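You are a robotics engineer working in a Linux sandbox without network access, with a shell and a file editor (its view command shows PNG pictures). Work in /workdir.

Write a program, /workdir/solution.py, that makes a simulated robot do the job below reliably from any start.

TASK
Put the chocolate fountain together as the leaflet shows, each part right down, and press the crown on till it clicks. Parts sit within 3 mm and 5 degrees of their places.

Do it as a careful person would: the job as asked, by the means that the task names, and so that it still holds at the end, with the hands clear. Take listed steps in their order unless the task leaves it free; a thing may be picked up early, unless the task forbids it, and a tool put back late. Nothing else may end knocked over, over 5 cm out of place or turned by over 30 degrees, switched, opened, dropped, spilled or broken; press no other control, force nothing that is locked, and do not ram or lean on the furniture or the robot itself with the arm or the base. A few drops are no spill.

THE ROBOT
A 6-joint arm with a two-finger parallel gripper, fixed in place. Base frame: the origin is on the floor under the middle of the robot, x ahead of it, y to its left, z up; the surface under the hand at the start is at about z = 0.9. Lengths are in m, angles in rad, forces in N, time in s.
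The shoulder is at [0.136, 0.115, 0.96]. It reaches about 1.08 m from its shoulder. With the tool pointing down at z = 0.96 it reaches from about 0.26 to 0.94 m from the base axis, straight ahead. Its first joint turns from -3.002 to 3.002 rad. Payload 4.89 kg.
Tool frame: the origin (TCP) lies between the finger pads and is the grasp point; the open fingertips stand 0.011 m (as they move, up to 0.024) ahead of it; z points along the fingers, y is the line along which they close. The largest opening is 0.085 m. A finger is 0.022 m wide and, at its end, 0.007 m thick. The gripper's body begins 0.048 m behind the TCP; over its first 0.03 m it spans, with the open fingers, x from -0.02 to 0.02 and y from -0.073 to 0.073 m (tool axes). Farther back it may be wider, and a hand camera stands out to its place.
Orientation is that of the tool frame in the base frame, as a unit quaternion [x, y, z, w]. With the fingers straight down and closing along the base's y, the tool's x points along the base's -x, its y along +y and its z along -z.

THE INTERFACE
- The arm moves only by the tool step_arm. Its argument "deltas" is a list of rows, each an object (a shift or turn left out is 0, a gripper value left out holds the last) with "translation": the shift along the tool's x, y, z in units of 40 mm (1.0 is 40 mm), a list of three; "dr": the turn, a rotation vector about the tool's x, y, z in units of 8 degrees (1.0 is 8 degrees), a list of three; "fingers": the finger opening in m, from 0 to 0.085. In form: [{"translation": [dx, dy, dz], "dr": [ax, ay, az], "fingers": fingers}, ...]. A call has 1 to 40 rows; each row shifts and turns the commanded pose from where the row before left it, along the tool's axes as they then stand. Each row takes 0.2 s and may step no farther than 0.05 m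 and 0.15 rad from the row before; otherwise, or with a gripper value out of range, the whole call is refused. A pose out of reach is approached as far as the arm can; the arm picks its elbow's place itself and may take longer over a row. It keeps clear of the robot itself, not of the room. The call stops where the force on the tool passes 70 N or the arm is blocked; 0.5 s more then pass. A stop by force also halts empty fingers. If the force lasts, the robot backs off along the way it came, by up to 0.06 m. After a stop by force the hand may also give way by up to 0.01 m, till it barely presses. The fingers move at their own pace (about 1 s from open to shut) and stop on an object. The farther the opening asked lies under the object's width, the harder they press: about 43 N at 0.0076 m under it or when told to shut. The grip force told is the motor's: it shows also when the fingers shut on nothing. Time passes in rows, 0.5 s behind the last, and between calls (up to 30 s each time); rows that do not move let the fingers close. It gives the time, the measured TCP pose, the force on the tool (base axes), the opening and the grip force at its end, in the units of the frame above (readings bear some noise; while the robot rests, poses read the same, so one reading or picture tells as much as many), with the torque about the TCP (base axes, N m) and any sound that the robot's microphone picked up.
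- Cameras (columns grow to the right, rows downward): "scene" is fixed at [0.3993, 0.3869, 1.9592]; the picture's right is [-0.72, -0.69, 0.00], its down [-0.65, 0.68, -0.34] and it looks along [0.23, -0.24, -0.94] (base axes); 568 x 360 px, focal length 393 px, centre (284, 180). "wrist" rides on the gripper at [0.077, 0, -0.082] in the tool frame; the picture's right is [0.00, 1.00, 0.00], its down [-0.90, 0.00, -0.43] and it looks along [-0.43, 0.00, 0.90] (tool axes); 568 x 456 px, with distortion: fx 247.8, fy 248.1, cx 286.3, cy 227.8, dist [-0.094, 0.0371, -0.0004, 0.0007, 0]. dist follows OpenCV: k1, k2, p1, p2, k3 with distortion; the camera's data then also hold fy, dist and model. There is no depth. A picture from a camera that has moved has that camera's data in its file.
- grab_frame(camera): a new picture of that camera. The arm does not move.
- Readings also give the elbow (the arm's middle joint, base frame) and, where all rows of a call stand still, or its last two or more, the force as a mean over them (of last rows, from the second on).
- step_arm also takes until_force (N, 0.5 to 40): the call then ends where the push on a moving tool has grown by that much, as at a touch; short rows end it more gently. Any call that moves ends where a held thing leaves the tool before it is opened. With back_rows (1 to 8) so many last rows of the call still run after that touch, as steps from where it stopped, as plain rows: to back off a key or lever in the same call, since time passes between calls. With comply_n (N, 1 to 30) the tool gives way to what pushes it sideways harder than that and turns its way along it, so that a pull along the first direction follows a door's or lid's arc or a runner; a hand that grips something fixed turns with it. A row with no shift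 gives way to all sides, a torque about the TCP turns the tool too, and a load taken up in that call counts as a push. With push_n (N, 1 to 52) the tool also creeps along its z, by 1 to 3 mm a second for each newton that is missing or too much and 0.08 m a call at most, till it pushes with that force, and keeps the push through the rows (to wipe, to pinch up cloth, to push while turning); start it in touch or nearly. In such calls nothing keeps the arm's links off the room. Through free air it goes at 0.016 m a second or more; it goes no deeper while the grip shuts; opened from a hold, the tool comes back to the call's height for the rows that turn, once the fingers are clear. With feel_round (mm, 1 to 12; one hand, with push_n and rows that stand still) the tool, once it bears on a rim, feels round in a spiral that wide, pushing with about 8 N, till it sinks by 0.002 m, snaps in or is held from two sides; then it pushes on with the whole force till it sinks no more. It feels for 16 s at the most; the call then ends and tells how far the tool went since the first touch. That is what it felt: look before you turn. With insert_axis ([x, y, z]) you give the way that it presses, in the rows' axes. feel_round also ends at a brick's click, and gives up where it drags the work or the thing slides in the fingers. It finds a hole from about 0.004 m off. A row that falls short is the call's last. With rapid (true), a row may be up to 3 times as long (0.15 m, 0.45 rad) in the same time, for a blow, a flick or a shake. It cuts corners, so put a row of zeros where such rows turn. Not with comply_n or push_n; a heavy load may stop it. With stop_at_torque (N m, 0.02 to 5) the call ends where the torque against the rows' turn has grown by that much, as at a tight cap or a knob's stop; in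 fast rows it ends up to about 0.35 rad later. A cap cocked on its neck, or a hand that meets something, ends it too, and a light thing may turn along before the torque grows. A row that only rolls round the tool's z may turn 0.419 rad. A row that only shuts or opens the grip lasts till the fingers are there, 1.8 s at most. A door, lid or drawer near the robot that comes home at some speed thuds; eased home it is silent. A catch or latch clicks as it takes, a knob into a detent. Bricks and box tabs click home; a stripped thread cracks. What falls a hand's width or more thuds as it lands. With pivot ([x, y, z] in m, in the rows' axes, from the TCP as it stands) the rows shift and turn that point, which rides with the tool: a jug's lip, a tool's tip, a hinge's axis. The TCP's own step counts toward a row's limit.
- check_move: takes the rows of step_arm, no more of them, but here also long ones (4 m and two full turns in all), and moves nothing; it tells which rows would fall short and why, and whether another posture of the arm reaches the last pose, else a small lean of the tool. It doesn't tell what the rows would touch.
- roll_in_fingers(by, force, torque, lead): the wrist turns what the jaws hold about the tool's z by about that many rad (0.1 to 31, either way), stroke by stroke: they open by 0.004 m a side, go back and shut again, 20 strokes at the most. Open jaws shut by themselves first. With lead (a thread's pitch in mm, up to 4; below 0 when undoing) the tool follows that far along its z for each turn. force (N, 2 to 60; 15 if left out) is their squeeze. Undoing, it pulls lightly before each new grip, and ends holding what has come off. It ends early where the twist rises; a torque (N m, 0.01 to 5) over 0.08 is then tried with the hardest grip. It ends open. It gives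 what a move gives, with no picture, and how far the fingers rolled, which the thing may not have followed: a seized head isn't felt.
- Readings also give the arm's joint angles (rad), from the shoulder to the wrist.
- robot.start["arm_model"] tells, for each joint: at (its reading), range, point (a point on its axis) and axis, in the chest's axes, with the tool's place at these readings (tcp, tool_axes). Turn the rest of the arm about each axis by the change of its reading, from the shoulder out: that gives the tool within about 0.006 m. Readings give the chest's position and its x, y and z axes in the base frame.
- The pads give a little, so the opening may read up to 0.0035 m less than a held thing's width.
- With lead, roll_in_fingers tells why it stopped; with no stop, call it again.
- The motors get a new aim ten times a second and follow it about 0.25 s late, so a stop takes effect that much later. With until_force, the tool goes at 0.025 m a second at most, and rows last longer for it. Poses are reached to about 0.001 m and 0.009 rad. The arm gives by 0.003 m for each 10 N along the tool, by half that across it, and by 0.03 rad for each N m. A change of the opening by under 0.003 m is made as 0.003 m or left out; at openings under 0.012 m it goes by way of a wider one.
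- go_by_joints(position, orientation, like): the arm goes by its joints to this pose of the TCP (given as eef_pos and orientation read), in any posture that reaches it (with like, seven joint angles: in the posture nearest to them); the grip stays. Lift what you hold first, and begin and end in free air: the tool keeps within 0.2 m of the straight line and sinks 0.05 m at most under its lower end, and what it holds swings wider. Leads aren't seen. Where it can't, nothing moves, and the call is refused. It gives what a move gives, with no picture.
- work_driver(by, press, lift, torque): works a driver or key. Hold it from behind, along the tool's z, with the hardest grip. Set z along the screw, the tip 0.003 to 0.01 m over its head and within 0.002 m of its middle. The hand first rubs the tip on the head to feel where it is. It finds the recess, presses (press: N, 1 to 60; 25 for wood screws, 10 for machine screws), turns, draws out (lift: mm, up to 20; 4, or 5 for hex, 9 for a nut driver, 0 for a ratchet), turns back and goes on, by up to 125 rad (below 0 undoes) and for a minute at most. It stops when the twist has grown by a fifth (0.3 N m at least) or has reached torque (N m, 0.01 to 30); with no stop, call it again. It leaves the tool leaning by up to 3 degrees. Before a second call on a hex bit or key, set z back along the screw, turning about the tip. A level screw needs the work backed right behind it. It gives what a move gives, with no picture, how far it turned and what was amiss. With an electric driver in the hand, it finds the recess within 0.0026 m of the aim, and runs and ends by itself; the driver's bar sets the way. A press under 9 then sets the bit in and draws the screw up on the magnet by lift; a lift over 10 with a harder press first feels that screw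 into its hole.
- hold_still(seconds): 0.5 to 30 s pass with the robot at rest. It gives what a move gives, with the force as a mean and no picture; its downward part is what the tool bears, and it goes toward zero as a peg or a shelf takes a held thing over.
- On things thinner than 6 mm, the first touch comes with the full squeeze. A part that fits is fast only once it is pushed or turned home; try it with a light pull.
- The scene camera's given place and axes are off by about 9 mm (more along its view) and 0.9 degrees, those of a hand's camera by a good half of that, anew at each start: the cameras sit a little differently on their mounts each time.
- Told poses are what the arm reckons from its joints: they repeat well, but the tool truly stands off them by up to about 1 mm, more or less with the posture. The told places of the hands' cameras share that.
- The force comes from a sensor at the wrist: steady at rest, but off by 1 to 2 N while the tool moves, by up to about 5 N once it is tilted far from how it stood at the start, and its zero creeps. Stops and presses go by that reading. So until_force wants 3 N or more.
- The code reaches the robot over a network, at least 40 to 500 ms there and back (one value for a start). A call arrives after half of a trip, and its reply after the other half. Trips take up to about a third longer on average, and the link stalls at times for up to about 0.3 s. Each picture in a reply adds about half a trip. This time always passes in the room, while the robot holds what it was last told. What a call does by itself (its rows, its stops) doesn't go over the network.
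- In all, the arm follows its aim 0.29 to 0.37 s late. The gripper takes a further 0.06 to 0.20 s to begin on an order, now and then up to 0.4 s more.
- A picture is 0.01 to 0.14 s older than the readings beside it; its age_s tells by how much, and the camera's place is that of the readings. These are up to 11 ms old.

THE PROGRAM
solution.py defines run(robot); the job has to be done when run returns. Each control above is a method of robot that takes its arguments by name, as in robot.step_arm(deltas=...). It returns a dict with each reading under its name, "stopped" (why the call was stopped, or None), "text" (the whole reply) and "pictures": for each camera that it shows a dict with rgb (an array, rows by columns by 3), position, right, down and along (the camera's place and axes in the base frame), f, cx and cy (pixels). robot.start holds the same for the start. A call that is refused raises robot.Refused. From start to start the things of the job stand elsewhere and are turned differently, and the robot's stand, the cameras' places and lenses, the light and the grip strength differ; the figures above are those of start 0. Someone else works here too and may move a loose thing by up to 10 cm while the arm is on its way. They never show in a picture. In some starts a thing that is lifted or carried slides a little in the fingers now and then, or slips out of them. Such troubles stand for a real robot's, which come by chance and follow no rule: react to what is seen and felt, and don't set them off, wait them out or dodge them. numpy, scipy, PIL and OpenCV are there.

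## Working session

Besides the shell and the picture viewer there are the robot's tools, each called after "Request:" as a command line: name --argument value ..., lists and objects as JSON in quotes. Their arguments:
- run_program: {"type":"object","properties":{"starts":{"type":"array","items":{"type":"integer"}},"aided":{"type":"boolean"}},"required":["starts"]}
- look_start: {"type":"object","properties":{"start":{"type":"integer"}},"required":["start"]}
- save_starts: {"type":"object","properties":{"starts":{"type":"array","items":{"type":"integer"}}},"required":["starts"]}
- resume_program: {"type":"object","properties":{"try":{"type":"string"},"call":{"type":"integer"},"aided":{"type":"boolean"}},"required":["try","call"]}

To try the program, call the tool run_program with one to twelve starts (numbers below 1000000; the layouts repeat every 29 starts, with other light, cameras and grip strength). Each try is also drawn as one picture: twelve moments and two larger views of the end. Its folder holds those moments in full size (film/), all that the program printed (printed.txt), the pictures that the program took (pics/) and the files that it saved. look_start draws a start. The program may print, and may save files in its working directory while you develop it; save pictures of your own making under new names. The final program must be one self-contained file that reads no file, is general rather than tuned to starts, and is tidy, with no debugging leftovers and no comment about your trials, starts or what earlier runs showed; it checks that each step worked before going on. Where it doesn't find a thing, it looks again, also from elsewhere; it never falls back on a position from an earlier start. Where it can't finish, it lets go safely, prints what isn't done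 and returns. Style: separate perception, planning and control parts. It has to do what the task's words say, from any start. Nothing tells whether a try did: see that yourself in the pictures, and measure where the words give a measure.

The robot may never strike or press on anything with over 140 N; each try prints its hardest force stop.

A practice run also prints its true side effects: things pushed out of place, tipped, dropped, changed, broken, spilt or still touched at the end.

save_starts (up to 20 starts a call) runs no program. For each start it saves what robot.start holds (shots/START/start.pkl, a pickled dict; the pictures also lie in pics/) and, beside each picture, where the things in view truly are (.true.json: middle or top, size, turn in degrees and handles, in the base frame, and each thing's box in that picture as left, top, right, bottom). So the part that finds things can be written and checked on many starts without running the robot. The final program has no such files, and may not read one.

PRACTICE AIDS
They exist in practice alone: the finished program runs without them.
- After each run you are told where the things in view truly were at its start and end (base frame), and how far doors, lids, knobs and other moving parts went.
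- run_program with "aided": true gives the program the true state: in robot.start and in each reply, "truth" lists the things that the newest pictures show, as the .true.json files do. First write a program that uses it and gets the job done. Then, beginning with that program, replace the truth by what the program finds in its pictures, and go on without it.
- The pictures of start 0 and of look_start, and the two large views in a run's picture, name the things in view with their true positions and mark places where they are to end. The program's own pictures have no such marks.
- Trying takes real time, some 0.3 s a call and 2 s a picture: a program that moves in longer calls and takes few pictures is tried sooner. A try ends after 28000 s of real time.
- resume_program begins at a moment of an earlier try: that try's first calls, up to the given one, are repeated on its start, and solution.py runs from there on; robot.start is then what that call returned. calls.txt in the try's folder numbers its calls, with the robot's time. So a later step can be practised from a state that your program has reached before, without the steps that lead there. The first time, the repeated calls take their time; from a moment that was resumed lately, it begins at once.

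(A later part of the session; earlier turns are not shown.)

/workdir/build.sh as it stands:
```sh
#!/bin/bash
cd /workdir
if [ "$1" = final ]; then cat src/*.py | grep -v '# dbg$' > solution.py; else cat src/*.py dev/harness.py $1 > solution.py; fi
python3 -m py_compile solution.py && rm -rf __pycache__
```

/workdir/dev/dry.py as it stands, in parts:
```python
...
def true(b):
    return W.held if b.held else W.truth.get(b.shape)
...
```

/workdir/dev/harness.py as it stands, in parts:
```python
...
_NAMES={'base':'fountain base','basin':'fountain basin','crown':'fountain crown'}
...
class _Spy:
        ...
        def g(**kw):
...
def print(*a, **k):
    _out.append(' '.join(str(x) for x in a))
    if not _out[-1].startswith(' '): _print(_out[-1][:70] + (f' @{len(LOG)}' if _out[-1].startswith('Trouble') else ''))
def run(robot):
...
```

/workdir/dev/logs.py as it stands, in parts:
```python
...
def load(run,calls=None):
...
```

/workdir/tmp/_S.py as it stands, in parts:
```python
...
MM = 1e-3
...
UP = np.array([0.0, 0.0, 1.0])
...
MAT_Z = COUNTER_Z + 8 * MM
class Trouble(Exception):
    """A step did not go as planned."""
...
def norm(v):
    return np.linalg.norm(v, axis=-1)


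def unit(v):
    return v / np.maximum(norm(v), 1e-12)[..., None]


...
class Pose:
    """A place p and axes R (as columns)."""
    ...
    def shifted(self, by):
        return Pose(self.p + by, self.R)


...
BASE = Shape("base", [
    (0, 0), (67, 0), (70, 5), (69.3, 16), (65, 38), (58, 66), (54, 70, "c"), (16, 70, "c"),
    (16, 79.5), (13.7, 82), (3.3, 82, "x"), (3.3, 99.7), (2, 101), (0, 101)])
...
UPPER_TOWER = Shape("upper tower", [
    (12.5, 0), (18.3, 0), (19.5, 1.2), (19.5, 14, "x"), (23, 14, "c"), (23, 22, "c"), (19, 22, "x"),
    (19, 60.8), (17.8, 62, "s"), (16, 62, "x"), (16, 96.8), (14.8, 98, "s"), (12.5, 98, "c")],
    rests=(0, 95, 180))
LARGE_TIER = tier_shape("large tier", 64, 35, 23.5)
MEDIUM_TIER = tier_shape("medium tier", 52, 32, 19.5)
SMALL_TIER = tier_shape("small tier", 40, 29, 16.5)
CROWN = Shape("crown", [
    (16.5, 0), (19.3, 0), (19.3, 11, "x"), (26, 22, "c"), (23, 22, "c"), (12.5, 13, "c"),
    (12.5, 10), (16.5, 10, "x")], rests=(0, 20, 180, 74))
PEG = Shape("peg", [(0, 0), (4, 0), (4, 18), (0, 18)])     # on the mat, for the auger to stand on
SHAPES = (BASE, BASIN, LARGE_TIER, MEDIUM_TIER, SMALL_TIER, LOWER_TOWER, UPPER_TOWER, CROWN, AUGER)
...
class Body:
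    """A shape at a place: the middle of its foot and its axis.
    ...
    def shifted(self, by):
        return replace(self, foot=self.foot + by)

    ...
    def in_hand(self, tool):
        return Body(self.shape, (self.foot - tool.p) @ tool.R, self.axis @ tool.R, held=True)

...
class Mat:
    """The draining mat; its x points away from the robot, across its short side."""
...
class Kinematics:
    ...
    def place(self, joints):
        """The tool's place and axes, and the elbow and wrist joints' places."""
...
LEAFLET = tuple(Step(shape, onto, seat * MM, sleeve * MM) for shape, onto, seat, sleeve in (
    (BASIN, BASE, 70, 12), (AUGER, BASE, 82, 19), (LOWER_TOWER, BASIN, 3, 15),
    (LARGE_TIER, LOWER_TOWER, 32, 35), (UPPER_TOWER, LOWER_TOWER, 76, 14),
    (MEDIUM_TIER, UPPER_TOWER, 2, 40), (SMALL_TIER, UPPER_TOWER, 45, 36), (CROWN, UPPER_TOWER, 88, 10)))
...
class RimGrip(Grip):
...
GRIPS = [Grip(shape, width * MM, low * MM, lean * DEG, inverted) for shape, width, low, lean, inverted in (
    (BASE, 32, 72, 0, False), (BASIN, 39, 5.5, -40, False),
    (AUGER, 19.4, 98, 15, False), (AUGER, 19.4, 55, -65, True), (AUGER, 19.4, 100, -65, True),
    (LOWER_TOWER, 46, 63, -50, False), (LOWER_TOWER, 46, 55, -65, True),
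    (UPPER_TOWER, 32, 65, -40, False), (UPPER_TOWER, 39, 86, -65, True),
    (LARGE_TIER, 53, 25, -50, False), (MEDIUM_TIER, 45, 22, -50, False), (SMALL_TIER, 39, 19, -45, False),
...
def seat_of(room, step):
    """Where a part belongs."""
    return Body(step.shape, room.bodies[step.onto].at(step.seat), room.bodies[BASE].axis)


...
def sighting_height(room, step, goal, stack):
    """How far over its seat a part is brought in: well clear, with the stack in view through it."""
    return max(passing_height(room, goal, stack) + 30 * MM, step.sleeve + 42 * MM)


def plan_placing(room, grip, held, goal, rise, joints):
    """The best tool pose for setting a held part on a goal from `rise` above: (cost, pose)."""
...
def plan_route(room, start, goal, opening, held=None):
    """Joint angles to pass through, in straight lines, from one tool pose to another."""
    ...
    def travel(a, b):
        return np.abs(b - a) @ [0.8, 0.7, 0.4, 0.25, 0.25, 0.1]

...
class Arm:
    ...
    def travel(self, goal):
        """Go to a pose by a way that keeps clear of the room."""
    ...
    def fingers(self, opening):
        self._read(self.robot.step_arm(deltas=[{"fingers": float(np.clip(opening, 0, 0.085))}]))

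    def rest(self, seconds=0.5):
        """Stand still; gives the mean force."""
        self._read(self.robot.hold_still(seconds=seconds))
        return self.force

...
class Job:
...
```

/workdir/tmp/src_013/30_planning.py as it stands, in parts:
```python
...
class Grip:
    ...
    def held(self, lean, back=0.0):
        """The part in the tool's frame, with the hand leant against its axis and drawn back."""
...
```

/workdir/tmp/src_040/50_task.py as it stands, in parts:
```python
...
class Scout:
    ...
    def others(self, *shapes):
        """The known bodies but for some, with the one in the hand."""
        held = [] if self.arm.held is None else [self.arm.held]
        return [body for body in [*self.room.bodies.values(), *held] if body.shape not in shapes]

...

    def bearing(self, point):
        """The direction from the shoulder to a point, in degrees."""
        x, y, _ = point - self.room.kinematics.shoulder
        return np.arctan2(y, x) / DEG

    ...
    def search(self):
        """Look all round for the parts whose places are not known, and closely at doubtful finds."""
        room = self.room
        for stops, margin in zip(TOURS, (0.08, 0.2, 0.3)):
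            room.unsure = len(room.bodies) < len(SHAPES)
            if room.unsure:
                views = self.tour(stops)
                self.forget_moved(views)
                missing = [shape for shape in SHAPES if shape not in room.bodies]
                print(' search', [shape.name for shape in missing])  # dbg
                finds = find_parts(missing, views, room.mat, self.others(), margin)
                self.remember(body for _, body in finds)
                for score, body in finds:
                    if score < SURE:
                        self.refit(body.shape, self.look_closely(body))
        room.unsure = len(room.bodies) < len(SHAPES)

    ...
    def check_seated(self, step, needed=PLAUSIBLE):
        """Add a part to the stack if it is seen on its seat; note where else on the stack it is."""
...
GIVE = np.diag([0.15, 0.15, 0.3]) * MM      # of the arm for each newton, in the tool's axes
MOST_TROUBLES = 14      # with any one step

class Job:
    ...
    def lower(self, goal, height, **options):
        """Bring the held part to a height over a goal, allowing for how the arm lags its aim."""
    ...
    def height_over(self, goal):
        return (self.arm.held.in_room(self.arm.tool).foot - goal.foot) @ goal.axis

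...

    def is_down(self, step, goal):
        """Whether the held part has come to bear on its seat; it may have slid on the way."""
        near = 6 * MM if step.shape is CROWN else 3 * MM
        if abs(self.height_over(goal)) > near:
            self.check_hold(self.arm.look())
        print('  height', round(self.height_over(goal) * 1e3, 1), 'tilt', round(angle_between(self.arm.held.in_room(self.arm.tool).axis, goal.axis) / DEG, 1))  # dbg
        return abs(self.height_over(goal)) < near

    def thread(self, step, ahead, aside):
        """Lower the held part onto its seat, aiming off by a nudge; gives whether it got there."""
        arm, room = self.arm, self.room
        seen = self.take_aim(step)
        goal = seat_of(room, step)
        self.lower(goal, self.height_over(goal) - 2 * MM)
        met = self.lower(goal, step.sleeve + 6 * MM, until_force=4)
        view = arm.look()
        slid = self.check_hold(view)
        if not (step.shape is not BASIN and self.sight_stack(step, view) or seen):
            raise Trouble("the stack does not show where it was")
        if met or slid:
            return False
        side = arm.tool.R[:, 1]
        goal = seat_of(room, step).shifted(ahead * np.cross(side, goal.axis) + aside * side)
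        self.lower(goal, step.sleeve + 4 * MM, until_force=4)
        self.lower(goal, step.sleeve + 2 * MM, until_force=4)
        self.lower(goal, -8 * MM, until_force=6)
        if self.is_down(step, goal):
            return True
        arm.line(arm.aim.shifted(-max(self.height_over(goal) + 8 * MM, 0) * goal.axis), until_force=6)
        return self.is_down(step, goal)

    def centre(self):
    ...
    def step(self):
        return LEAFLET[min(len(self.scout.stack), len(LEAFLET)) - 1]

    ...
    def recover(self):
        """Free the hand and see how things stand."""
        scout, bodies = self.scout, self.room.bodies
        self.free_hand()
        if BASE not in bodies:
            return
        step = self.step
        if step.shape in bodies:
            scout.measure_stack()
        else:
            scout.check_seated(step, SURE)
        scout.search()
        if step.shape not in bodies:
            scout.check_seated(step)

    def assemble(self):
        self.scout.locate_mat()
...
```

```bash
cd /workdir; python3 - <<'EOF'
p='src/50_task.py'; s=open(p).read()
def rep(a,b,n=1):
    global s
    assert s.count(a)==n,(a,s.count(a))
    s=s.replace(a,b)
rep('''    def bearing(self, point):''','''    def take_stock(self):
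        """Note whether any part's place is unknown, and give that."""
        self.room.unsure = len(self.others()) < len(SHAPES)
        return self.room.unsure

    def bearing(self, point):''')
rep('''            room.unsure = len(room.bodies) < len(SHAPES)
            if room.unsure:
''','''            if self.take_stock():
''')
rep('''        room.unsure = len(room.bodies) < len(SHAPES)
''','''        self.take_stock()
''')
rep('''        if step.shape not in bodies:
            scout.check_seated(step)
''','''        if step.shape not in bodies:
            scout.check_seated(step)
            scout.take_stock()
''')
rep('''MOST_TROUBLES = 14 ''','''OVERTRAVEL = 20 * MM    # seen end-on, a part may sit higher in the hand than it looks
MOST_TROUBLES = 14 ''')
rep('''        return abs(self.height_over(goal)) < near
''','''        return near - OVERTRAVEL < self.height_over(goal) < near
''')
rep('''        self.lower(goal, -8 * MM, until_force=6)
''','''        self.lower(goal, -OVERTRAVEL, until_force=6)
''')
rep('''max(self.height_over(goal) + 8 * MM, 0)''','''max(self.height_over(goal) + OVERTRAVEL, 0)''')
open(p,'w').write(s)
EOF
cat src/40_control.py; sed -n 1,200p dev/x_drop.py | head -40; cat runs/042_start282/calls.txt | sed -n '119,131p'
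```

```text
# ======================================================================== control

class Stopped(Trouble):
    """A move ended before its goal."""


class Arm:
    """The robot's controls, in poses of the base frame."""

    def __init__(self, robot, room):
        self.robot, self.room = robot, room
        self.mount = Mount()
        self.held = None
        self.clicks = 0
        self._read(robot.start)
        self.aim = self.tool

    def _read(self, reply):
        self.tool = Pose(np.array(reply["eef_pos"], float), Rotation.from_quat(reply["orientation"]).as_matrix())
        self.force = np.array(reply.get("mean force", reply["contact_force"]), float)
        self.opening = reply["opening"]
        if reply.get("stopped"):
            self.aim = self.tool
        self.clicks += sum(line.startswith("heard") and ("click" in line or "snap" in line)
                           for line in reply["text"].splitlines())

    @property
    def joints(self):
        return self.room.kinematics.solve(self.aim.p, self.aim.R)

    def follow(self, poses, **options):
        """Step through poses, one a row; gives why the arm stopped early, or None."""
        for first in range(0, len(poses), 40):
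            rows = []
            for pose in poses[first:first + 40]:
                rows.append({"translation": ((pose.p - self.aim.p) @ self.aim.R / 0.04).tolist(),
                             "dr": (rotvec_of(self.aim.R.T @ pose.R) / (8 * DEG)).tolist()})
                self.aim = pose
            reply = self.robot.step_arm(deltas=rows, **options)
            self._read(reply)
            if reply["stopped"]:
                return reply["stopped"]
        return None

    def line(self, goal, stride=0.02, **options):
        """Move straight to a pose; gives why the arm stopped early, or None."""
        start = self.aim
        twist = rotvec_of(goal.R @ start.R.T)
        count = int(max(norm(goal.p - start.p) / stride, norm(twist) / 0.1)) + 1
        return self.follow([Pose(start.p + k * (goal.p - start.p), turn(k * twist) @ start.R)
                            for k in np.arange(1, count + 1) / count], **options)

    def move(self, goal, stride=0.02, **options):
        """Move straight to a pose that nothing should be in the way of."""
        why = self.line(goal, stride, **options)
        if why:
            raise Stopped(why)

    def back_off(self, by):
        """Move away from a touch; the robot may stop once as the touch ends."""
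        goal = self.aim.shifted(by)
        if self.line(goal, stride=0.01):
            self.move(goal, stride=0.01)

    def rise(self, height):
        """Go straight up, but no farther than the arm reaches."""
        kinematics = self.room.kinematics
        p = self.aim.p + np.linspace(0, height, 13)[1:, None] * UP
        p = p[kinematics.slack(kinematics.solve(p, np.tile(self.aim.R, (len(p), 1, 1)))) > 0.02]
        if len(p):
            self.line(Pose(p[-1], self.aim.R), stride=0.01)

    def travel(self, goal):
        """Go to a pose by a way that keeps clear of the room."""
        if np.isnan(self.joints).any():     # the arm is stretched out
            self.aim = self.tool
            self.move(self.aim.shifted(30 * MM * unit((self.room.kinematics.shoulder - self.aim.p) * [1, 1, 0])))
        route = plan_route(self.room, self.aim, goal, self.opening, self.held)
        joints = np.concatenate([np.linspace(a, b, 200) for a, b in zip(route, route[1:])])
        p, R, _ = self.room.kinematics.place(joints)
        twist = Rotation.from_matrix(R[1:] @ R[:-1].transpose(0, 2, 1)).magnitude()
        rows = np.r_[0, np.cumsum(np.maximum(norm(np.diff(p, axis=0)) / 0.03, twist / 0.1))]
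        marks = np.linspace(0, rows[-1], int(rows[-1]) + 2)[1:-1]
        why = self.follow([Pose(p[i], R[i]) for i in np.searchsorted(rows, marks)] + [goal])
        if why:
            raise Stopped(why)
        self.settle(goal)

    def settle(self, goal, within=1.2 * MM):
        """Take out what is left between the pose reached and a goal in free air."""
        if norm(self.tool.p - goal.p) > within or norm(rotvec_of(goal.R @ self.tool.R.T)) > 0.6 * DEG:
            self.aim = self.tool
            self.move(goal)

    def fingers(self, opening):
        self._read(self.robot.step_arm(deltas=[{"fingers": float(np.clip(opening, 0, 0.085))}]))

    def rest(self, seconds=0.5):
        """Stand still; gives the mean force."""
        self._read(self.robot.hold_still(seconds=seconds))
        return self.force

    def look(self):
        picture = self.robot.grab_frame(camera="wrist")["pictures"]["wrist"]
        return View(picture, self.mount, self.tool, self.opening)

    def look_from_above(self):
        return View(self.robot.grab_frame(camera="scene")["pictures"]["scene"], Mount())
# practice only: let go of some parts in mid-air over the mat, so that the recovery can be tried
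_DROPS = {AUGER: 1, LOWER_TOWER: 1, UPPER_TOWER: 1, CROWN: 1}
_take_aim = Job.take_aim
def _dropping(self, step):
    if _DROPS.get(step.shape):
        _DROPS[step.shape] -= 1
        arm, room = self.arm, self.room
        goal = seat_of(room, step); rise = sighting_height(room, step, goal, self.scout.stack)
        _, pose = plan_placing(room, self.grip, arm.held, goal, rise, arm.joints)
        route = plan_route(room, arm.aim, pose.shifted(rise * goal.axis), arm.opening, arm.held)
        joints = np.concatenate([np.linspace(a, b, 200) for a, b in zip(route, route[1:])])
        p, R, _ = room.kinematics.place(joints)
        s = np.r_[0, np.cumsum(norm(np.diff(p, axis=0)))]
        i = np.searchsorted(s, min(0.13, 0.5 * s[-1]))
        arm.travel(Pose(p[i], R[i])); arm.fingers(0.085)
        arm.held = None; room.unsure = True
        raise Trouble('TEST DROP ' + step.shape.name)
    return _take_aim(self, step)
Job.take_aim = _dropping
119 281.0 s step_arm
120 281.4 s grab_frame
121 283.6 s step_arm
122 284.8 s step_arm
123 285.2 s grab_frame
124 287.4 s hold_still
125 289.8 s step_arm
126 292.0 s step_arm
127 298.5 s step_arm
128 298.9 s grab_frame
129 304.0 s step_arm
130 304.4 s grab_frame
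131 311.0 s step_arm
```

```bash
cd /workdir; python3 - <<'EOF'
p='src/50_task.py'; s=open(p).read()
def rep(a,b,n=1):
    global s
    assert s.count(a)==n,(a,s.count(a))
    s=s.replace(a,b)
rep('''    def is_down(self, step, goal):
        """Whether the held part has come to bear on its seat; it may have slid on the way."""
''','''    def is_down(self, step, goal, depth):
        """Whether the held part, sent to a depth past its seat, bears on it; it may have slid on the way."""
''')
rep('''        return near - OVERTRAVEL < self.height_over(goal) < near
''','''        return 5 * MM - depth < self.height_over(goal) < near
''')
rep('''        self.lower(goal, -OVERTRAVEL, until_force=6)
        if self.is_down(step, goal):
''','''        self.lower(goal, -8 * MM, until_force=6)
        if self.is_down(step, goal, 8 * MM):
''')
rep('''        return self.is_down(step, goal)
''','''        return self.is_down(step, goal, OVERTRAVEL)
''')
open(p,'w').write(s)
EOF
diff src/50_task.py tmp/src_040/50_task.py; cat dev/x_jolt.py; cat dev/x_level.py | head -30
```

```text
28,32d27
<     def take_stock(self):
<         """Note whether any part's place is unknown, and give that."""
<         self.room.unsure = len(self.others()) < len(SHAPES)
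<         return self.room.unsure
< 
101c96,97
<             if self.take_stock():
---
>             room.unsure = len(room.bodies) < len(SHAPES)
>             if room.unsure:
111c107
<         self.take_stock()
---
>         room.unsure = len(room.bodies) < len(SHAPES)
242d237
< OVERTRAVEL = 20 * MM    # seen end-on, a part may sit higher in the hand than it looks
427,428c422,423
<     def is_down(self, step, goal, depth):
<         """Whether the held part, sent to a depth past its seat, bears on it; it may have slid on the way."""
---
>     def is_down(self, step, goal):
>         """Whether the held part has come to bear on its seat; it may have slid on the way."""
433c428
<         return 5 * MM - depth < self.height_over(goal) < near
---
>         return abs(self.height_over(goal)) < near
453c448
<         if self.is_down(step, goal, 8 * MM):
---
>         if self.is_down(step, goal):
455,456c450,451
<         arm.line(arm.aim.shifted(-max(self.height_over(goal) + OVERTRAVEL, 0) * goal.axis), until_force=6)
<         return self.is_down(step, goal, OVERTRAVEL)
---
>         arm.line(arm.aim.shifted(-max(self.height_over(goal) + 8 * MM, 0) * goal.axis), until_force=6)
>         return self.is_down(step, goal)
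553d547
<             scout.take_stock()

_assemble = Job.assemble
VARIANT = 1
def _resumed(self):
    arm, room = self.arm, self.room
    arm.mount.error = np.array([2.21, 4.53, -4.17, -0.57, 0.46, 0.05]) / [1e3, 1e3, 1e3, 57.3, 57.3, 57.3]
    room.mat = Mat(np.array([0.765, 0.27]), 0.0)
    for sh, m in {BASE: (.6642, .281, .9585), AUGER: (.835, .12, .984), LOWER_TOWER: (.898, .225, .953), UPPER_TOWER: (.813, .307, .957),
                  LARGE_TIER: (.827, .006, .925), MEDIUM_TIER: (.593, -.039, .923), SMALL_TIER: (.624, .114, .922), CROWN: (.663, .643, .919)}.items():
        room.bodies[sh] = Body(sh, np.array(m) - UP * sh.height / 2, UP)
    room.peg, room.unsure = Body(PEG, room.bodies[AUGER].foot, UP), False
    self.grip = GRIPS[1]
    arm.held = seat_of(room, LEAFLET[0]).in_hand(arm.tool)
    self.scout.locate_mat = lambda: None
    if VARIANT == 0:
        self.release(self.scout.stack)
        print('seated', self.scout.check_seated(LEAFLET[0]))
    else:
        def once():
            del self.level_base
            raise Trouble('test')
        self.level_base = once
    _assemble(self)
Job.assemble = _resumed
def _real_run(robot):
    job = Job(robot); job.scout.survey(); job.level_base(); job.withdraw()
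```

```bash
cd /workdir; grep -m1 mount runs/042_start282/dbg.txt runs/042_start271/dbg.txt; cat > dev/x_hang.py <<'EOF'

_assemble = Job.assemble
def _resumed(self):
    arm, room = self.arm, self.room
    arm.mount.error = np.array(MOUNT) / [1e3, 1e3, 1e3, 57.3, 57.3, 57.3]
    room.mat = Mat(np.array([0.665, 0.17]), 0.0)
    for sh, m in {BASE: (.726, .23, .9585), MEDIUM_TIER: (.549, -.128, .924), SMALL_TIER: (.536, .123, .9225), CROWN: (.516, .557, .917)}.items():
        room.bodies[sh] = Body(sh, np.array(m) - UP * sh.height / 2, UP)
    ax = unit(np.array([-0.99, 0.08, -0.087]))
    room.bodies[UPPER_TOWER] = Body(UPPER_TOWER, np.array([.414, .361, .9205]) - ax * .049, ax)
    for step in LEAFLET[:3]:
        room.bodies[step.shape] = seat_of(room, step); self.scout.stack.append(step.shape)
    room.peg, room.unsure = Body(PEG, np.array([.735, .02, MAT_Z]), UP), False
    self.grip = [g for g in GRIPS if g.shape is LARGE_TIER][0]
    arm.held = seat_of(room, LEAFLET[3]).in_hand(arm.tool)
    self.scout.locate_mat = lambda: None
    def once():
        del self.make_room
        raise Trouble('test')
    self.make_room = once
    _assemble(self)
Job.assemble = _resumed
EOF
M=$(grep -m1 mount runs/042_start282/dbg.txt | sed 's/.*\[//; s/\].*//' | xargs | tr ' ' ','); echo "MOUNT = [$M]" >> dev/x_hang.py; tail -1 dev/x_hang.py; ./build.sh dev/x_hang.py
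```

```text
runs/042_start282/dbg.txt: mount [ 3.23 -2.63  2.52  0.4  -0.41  0.23]
runs/042_start271/dbg.txt: mount [ 0.01 -1.88 -4.63 -0.52  0.06  0.12]
MOUNT = [3.23,-2.63,2.52,0.4,-0.41,0.23]
```

Request:
resume_program --try "042_start282" --call 123

```text
start 282: the program ran to its end; ended at 926 s after 257 calls; force stops 0; side effects: none; picture: runs/043_start282/film.png
truly, at the start (base frame, m): fountain base middle [0.726, 0.23, 0.958], turned 130.0 degrees; fountain basin middle [0.703, 0.53, 0.925], turned 109.0 degrees; auger middle [0.735, 0.02, 0.984], turned -90.0 degrees; lower tower middle [0.53, 0.238, 0.953], turned -65.0 degrees; upper tower middle [0.414, 0.361, 0.92], turned -100.0 degrees; large tier middle [0.735, -0.115, 0.925], turned -90.0 degrees; medium tier middle [0.549, -0.128, 0.924], turned 140.0 degrees; small tier middle [0.536, 0.123, 0.922], turned -18.0 degrees; fountain crown middle [0.516, 0.557, 0.917], turned 72.0 degrees; blue draining board middle [0.665, 0.17, 0.912], turned -90.0 degrees
truly, at the end (base frame, m): fountain base middle [0.726, 0.23, 0.958], turned 130.0 degrees; fountain basin middle [0.726, 0.23, 0.995], turned 91.0 degrees; upper tower middle [0.725, 0.229, 1.106], turned 173.0 degrees; large tier middle [0.725, 0.23, 1.031], turned -54.0 degrees; medium tier middle [0.725, 0.229, 1.076], turned 115.0 degrees; small tier middle [0.725, 0.229, 1.117], turned -79.0 degrees; fountain crown middle [0.725, 0.229, 1.156], turned 29.0 degrees; fountain leaflet middle [0.94, 0.25, 1.033], turned -90.0 degrees; blue draining board middle [0.665, 0.17, 0.912], turned -90.0 degrees
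truly, parts that move: salad spinner lid turns from 0 (shut) to 100 (open) degrees: -0 at the start, -0 to -0 on the way, -0 at the end; spinner basket turns from 0 (shut) to 360 (open) degrees: 0 at the start, 0 to 0 on the way, 0 at the end; salad spinner crank turns from 0 (shut) to 360 (open) degrees: 0 at the start, 0 to 0 on the way, 0 at the end; citrus press ram slides from 0 (shut) to 45 (open) mm: 0 at the start, 0 to 0 on the way, 0 at the end
Trouble: test. @0
gone: crown
Trouble: stopped in row 5: the held thing left the tool; the commanded @111
The fountain is put together and its crown has clicked.
```

```bash
cd /workdir/runs/043_start282; grep -v "seen\|flipped\|detect\|lower \(-\|[0-9]\)" dbg.txt | cut -c1-130 | head -48
```

```text
 large tier
Trouble: test.
  stack 0.59 [ 0.01 -0.23] 
  seating 0.53 [ 5.46 11.7  35.47] 33.7  #0 @9
 search ['large tier']
 search ['large tier']
 search ['large tier']
  stack 0.58 [0.12 0.15] 
  seating 0.52 [ 5.48 11.76 35.7 ] 33.5  #1 @55
 large tier
  refit large tier 0.73 [-2.36 -2.85 -4.41] 47.9 
  grip lean -55 z [-0.22  0.97  0.06] True
  refit large tier 0.7 [-0.21 -0.11 -1.22] 45.3 
  at grip [ 0.72 -0.92 -0.41] [ 0.9 -5.5 -2. ]
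  closed 52.8 [ 0.56 -5.5  -1.99]
  held [ 1.11 -0.32 -0.47] 1.0 0.79 0.85  open 52.4  #2 @67
  place cost 0.4 z [-0.21  0.79 -0.57]
  held [ 1.33 -0.05 -0.29] 1.4 0.7 0.83  open 52.4  #3 @69
  stack 0.53 [0.15 0.18] 
  held [-0.03  0.17 -0.02] 0.2 0.8 0.81  open 52.4  #4 @72
  stack 0.59 [ 0.18 -0.15] 
  height 0.5 tilt 0.2
  centre [-0.12 -0.2 ] [ 1.  -4.3 -0.8]
  centred [-0.12 -0.2 ] [ 1.  -4.3 -0.8]
  stack 0.8 [-0.05  0.19] 
  seating 0.74 [-0.1   0.75  0.37] 0.3  #5 @82
 upper tower
gone: crown
 search ['crown']
  refit upper tower 0.59 [-0.43 -1.54  0.05] 95.0 
  grip lean -50 z [ 0.7  -0.11 -0.71] True
  refit upper tower 0.66 [ 0.    0.93 -0.03] 95.0 
  at grip [-0.21 -0.76  0.01] [-1.1 -1.4 -0.8]
  closed 30.8 [-1.14 -1.24 -0.76]
  held [1.07 0.11 1.12] 0.8 0.4 0.8 SLID open 30.8  #6 @110
  place cost 0.48 z [ 0.55  0.53 -0.64]
 [call 111 stopped: stopped in row 5: the held thing left the tool; the commanded pose is ]
Trouble: stopped in row 5: the held thing left the tool; the commanded pose is now the measured one.
  stack 0.81 [ 0.07 -0.03] 
  seating 0.22 [-0.84  0.86 -0.26] 1.2  #7 @118
 search ['upper tower']
  refit upper tower 0.53 [ 0.38 -1.06  1.31] 95.0 
 upper tower
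  refit upper tower 0.58 [0.51 0.48 0.  ] 95.0 
  grip lean -50 z [ 0.71 -0.05 -0.71] True
  refit upper tower 0.67 [-0.17  0.02 -0.03] 95.0 
  at grip [-0.54 -0.2   0.01] [-1.1 -1.7 -0.4]
  closed 31.2 [-1.14 -1.81 -0.29]
```

```bash
cd /workdir; python3 - <<'EOF'
import glob,pickle,numpy as np,json,re
np.set_printoptions(precision=2,suppress=True)
base={}
for s in range(29):
    d=json.load(open(glob.glob(f'shots/{s}/pics/*scene.true.json')[0]))
    for t in (d if isinstance(d,list) else d.get('things',d)):
        if t['name']=='fountain base': base[s]=np.array(t['centre'])
W={'basin':39,'auger':19.4,'lowerT':46,'upperT':32,'largeT':53,'mediumT':45,'smallT':39,'crown':52}
tries=0;ev=[]
for f in sorted(glob.glob('runs/*/log.pkl')):
    r=int(f[5:8]); s=int(f.split('start')[1].split('/')[0])
    if r<12 or r in(43,) or 32<=r<=39 or s%29 not in base: continue
    st,L=pickle.load(open(f,'rb')); tries+=1
    for i,(n,kw,o) in enumerate(L):
        if 'left the tool' in (o.get('stopped') or ''):
            j=max([k for k in range(i) if L[k][0]=='step_arm' and L[k][1]['deltas'][0].get('fingers')==0] or [0])
            p=np.array(o['eef_pos']); p0=np.array(L[j][2]['eef_pos']); b=base[s%29]
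            ev.append((f[5:-8],round(L[j][2]['opening']*1e3),round(np.linalg.norm((p-b)[:2])*1e3),round((p[2]-.908)*1e3),round(np.linalg.norm(p-p0)*1e3),round(np.linalg.norm((p0-b)[:2])*1e3)))
print(tries,len(ev))
print(' | '.join(f'{e[0][:3]}_{e[0][9:]} w{e[1]} r{e[2]} h{e[3]} d{e[4]} r0 {e[5]}' for e in ev))
EOF
```

```text
Traceback (most recent call last):
  File "<stdin>", line 13, in <module>
EOFError: Ran out of input
```

```bash
cd /workdir; cat > dev/slips.py <<'EOF'
import glob,pickle,numpy as np,json,re,os
base={}
for s in range(29):
    d=json.load(open(glob.glob(f'shots/{s}/pics/*scene.true.json')[0]))
    for t in (d if isinstance(d,list) else d.get('things',d)):
        if t['name']=='fountain base': base[s]=np.array(t['centre'])
tries=0;ev=[]
for f in sorted(glob.glob('runs/*/log.pkl')):
    r=int(f[5:8]); s=int(f.split('start')[1].split('/')[0])
    if r<12 or r in(43,) or 32<=r<=39 or s%29 not in base or not os.path.getsize(f): continue
    st,L=pickle.load(open(f,'rb')); tries+=1
    for i,(n,kw,o) in enumerate(L):
        if 'left the tool' in (o.get('stopped') or ''):
            j=max([k for k in range(i) if L[k][0]=='step_arm' and L[k][1]['deltas'][0].get('fingers')==0] or [0])
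            p=np.array(o['eef_pos']); p0=np.array(L[j][2]['eef_pos']); b=base[s%29]
            if i-j>1 and L[i-1][2]['opening']>.003 and L[i-1][2]['gripper_force']>5:
              ev.append((f[5:-8],round(L[j][2]['opening']*1e3),round(np.linalg.norm((p-b)[:2])*1e3),round((p[2]-.908)*1e3),round(np.linalg.norm(p-p0)*1e3),round(np.linalg.norm((p0-b)[:2])*1e3)))
print(tries,len(ev))
print(' | '.join(f'{e[0][:3]}_{e[0][9:]} w{e[1]} r{e[2]} h{e[3]} d{e[4]}' for e in ev))
EOF
python3 dev/slips.py
```

```text
Traceback (most recent call last):
  File "/workdir/dev/slips.py", line 11, in <module>
    st,L=pickle.load(open(f,'rb')); tries+=1
         ~~~~~~~~~~~^^^^^^^^^^^^^^
EOFError: Ran out of input
```

```bash
cd /workdir; python3 - <<'EOF'
p='dev/slips.py'; s=open(p).read()
s=s.replace("    st,L=pickle.load(open(f,'rb')); tries+=1\n","    try: st,L=pickle.load(open(f,'rb'))\n    except Exception: continue\n    tries+=1\n")
open(p,'w').write(s)
EOF
python3 dev/slips.py
```

```text
Traceback (most recent call last):
  File "/workdir/dev/slips.py", line 18, in <module>
    if i-j>1 and L[i-1][2]['opening']>.003 and L[i-1][2]['gripper_force']>5:
                 ~~~~~~~~~^^^^^^^^^^^
KeyError: 'opening'
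```

```bash
cd /workdir; sed -i "s/if i-j>1 and L\[i-1\]\[2\]\['opening'\]>.003 and L\[i-1\]\[2\]\['gripper_force'\]>5:/if not any(L[k][0]=='step_arm' and L[k][1]['deltas'][0].get('fingers',0)>0 for k in range(j,i)):/" dev/slips.py; python3 dev/slips.py
```

```text
80 41
012_23 w39 r253 h175 d168 | 012_5 w52 r356 h81 d34 | 012_9 w38 r177 h77 d35 | 012_9 w52 r69 h307 d412 | 013_13 w52 r210 h189 d171 | 013_14 w44 r224 h272 d228 | 013_14 w39 r101 h331 d322 | 014_10 w45 r162 h245 d233 | 014_10 w44 r188 h260 d216 | 014_10 w37 r7 h298 d295 | 014_17 w53 r424 h82 d35 | 014_19 w38 r199 h149 d133 | 014_20 w32 r176 h125 d35 | 014_20 w44 r403 h79 d35 | 014_25 w30 r207 h217 d273 | 016_47 w45 r164 h247 d164 | 016_47 w46 r188 h62 d35 | 016_47 w44 r230 h226 d191 | 019_20 w51 r329 h77 d31 | 021_46 w50 r256 h225 d208 | 021_46 w52 r164 h305 d311 | 021_46 w52 r177 h182 d160 | 021_46 w51 r163 h331 d313 | 021_9 w31 r334 h172 d148 | 022_13 w44 r317 h75 d31 | 022_13 w52 r237 h269 d341 | 023_13 w44 r324 h239 d196 | 024_3 w39 r292 h125 d121 | 025_64 w53 r159 h266 d284 | 025_64 w50 r343 h239 d222 | 025_68 w52 r328 h203 d182 | 042_270 w51 r285 h259 d254 | 042_271 w20 r66 h269 d203 | 042_271 w52 r258 h209 d165 | 042_271 w32 r202 h185 d448 | 042_282 w53 r2 h291 d428 | 042_284 w19 r154 h260 d154 | 042_284 w51 r224 h180 d134 | 042_284 w52 r189 h278 d310 | 042_286 w39 r319 h64 d35 | 042_286 w39 r320 h62 d33
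```

```bash
cd /workdir; cat > dev/x_over.py <<'EOF'

# practice only: let go of some parts over the stack, so that the recovery can be tried
_DROPS = {}
_init = Job.__init__
def _seeded(self, robot):
    _init(self, robot)
    rng = np.random.default_rng(int(robot.start["pictures"]["wrist"]["rgb"].astype(np.int64).sum()))
    for i in rng.choice(8, 3, replace=False):
        _DROPS[LEAFLET[i].shape] = rng.choice([0.004, 0.015, 0.035, 0.055, 0.08])
Job.__init__ = _seeded
_take_aim = Job.take_aim
def _dropping(self, step):
    if step.shape in _DROPS:
        far = _DROPS.pop(step.shape)
        arm, room = self.arm, self.room
        goal = seat_of(room, step); rise = sighting_height(room, step, goal, self.scout.stack)
        _, pose = plan_placing(room, self.grip, arm.held, goal, rise, arm.joints)
        route = plan_route(room, arm.aim, pose.shifted(rise * goal.axis), arm.opening, arm.held)
        joints = np.concatenate([np.linspace(a, b, 200) for a, b in zip(route, route[1:])])
        p, R, _ = room.kinematics.place(joints)
        i = np.argmax(norm((p + R @ arm.held.middle - goal.foot)[:, :2]) < far)
        arm.travel(Pose(p[i], R[i])); arm.fingers(0.085); arm.rest(2.0)
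        arm.held = None; room.unsure = True
        t = [t for t in self.arm.robot.grab_frame(camera='scene').get('truth') or [] if t['name'] == _NAMES.get(step.shape.name, step.shape.name)]
        where = f"r{norm((t[0]['centre'] - goal.foot)[:2]) * 1e3:.0f} h{(t[0]['centre'][2] - MAT_Z) * 1e3:.0f} t{t[0]['tilt']}" if t else 'unseen'
        raise Trouble(f'DROP {step.shape.name} {far * 1e3:.0f}: {where}')
    return _take_aim(self, step)
Job.take_aim = _dropping
EOF
sed -i 's/_print(_out\[-1\]\[:70\]/_print(_out[-1][:60]/' dev/harness.py; ./build.sh dev/x_over.py; cp -r src tmp/src_043
```

```text
(no output)
```

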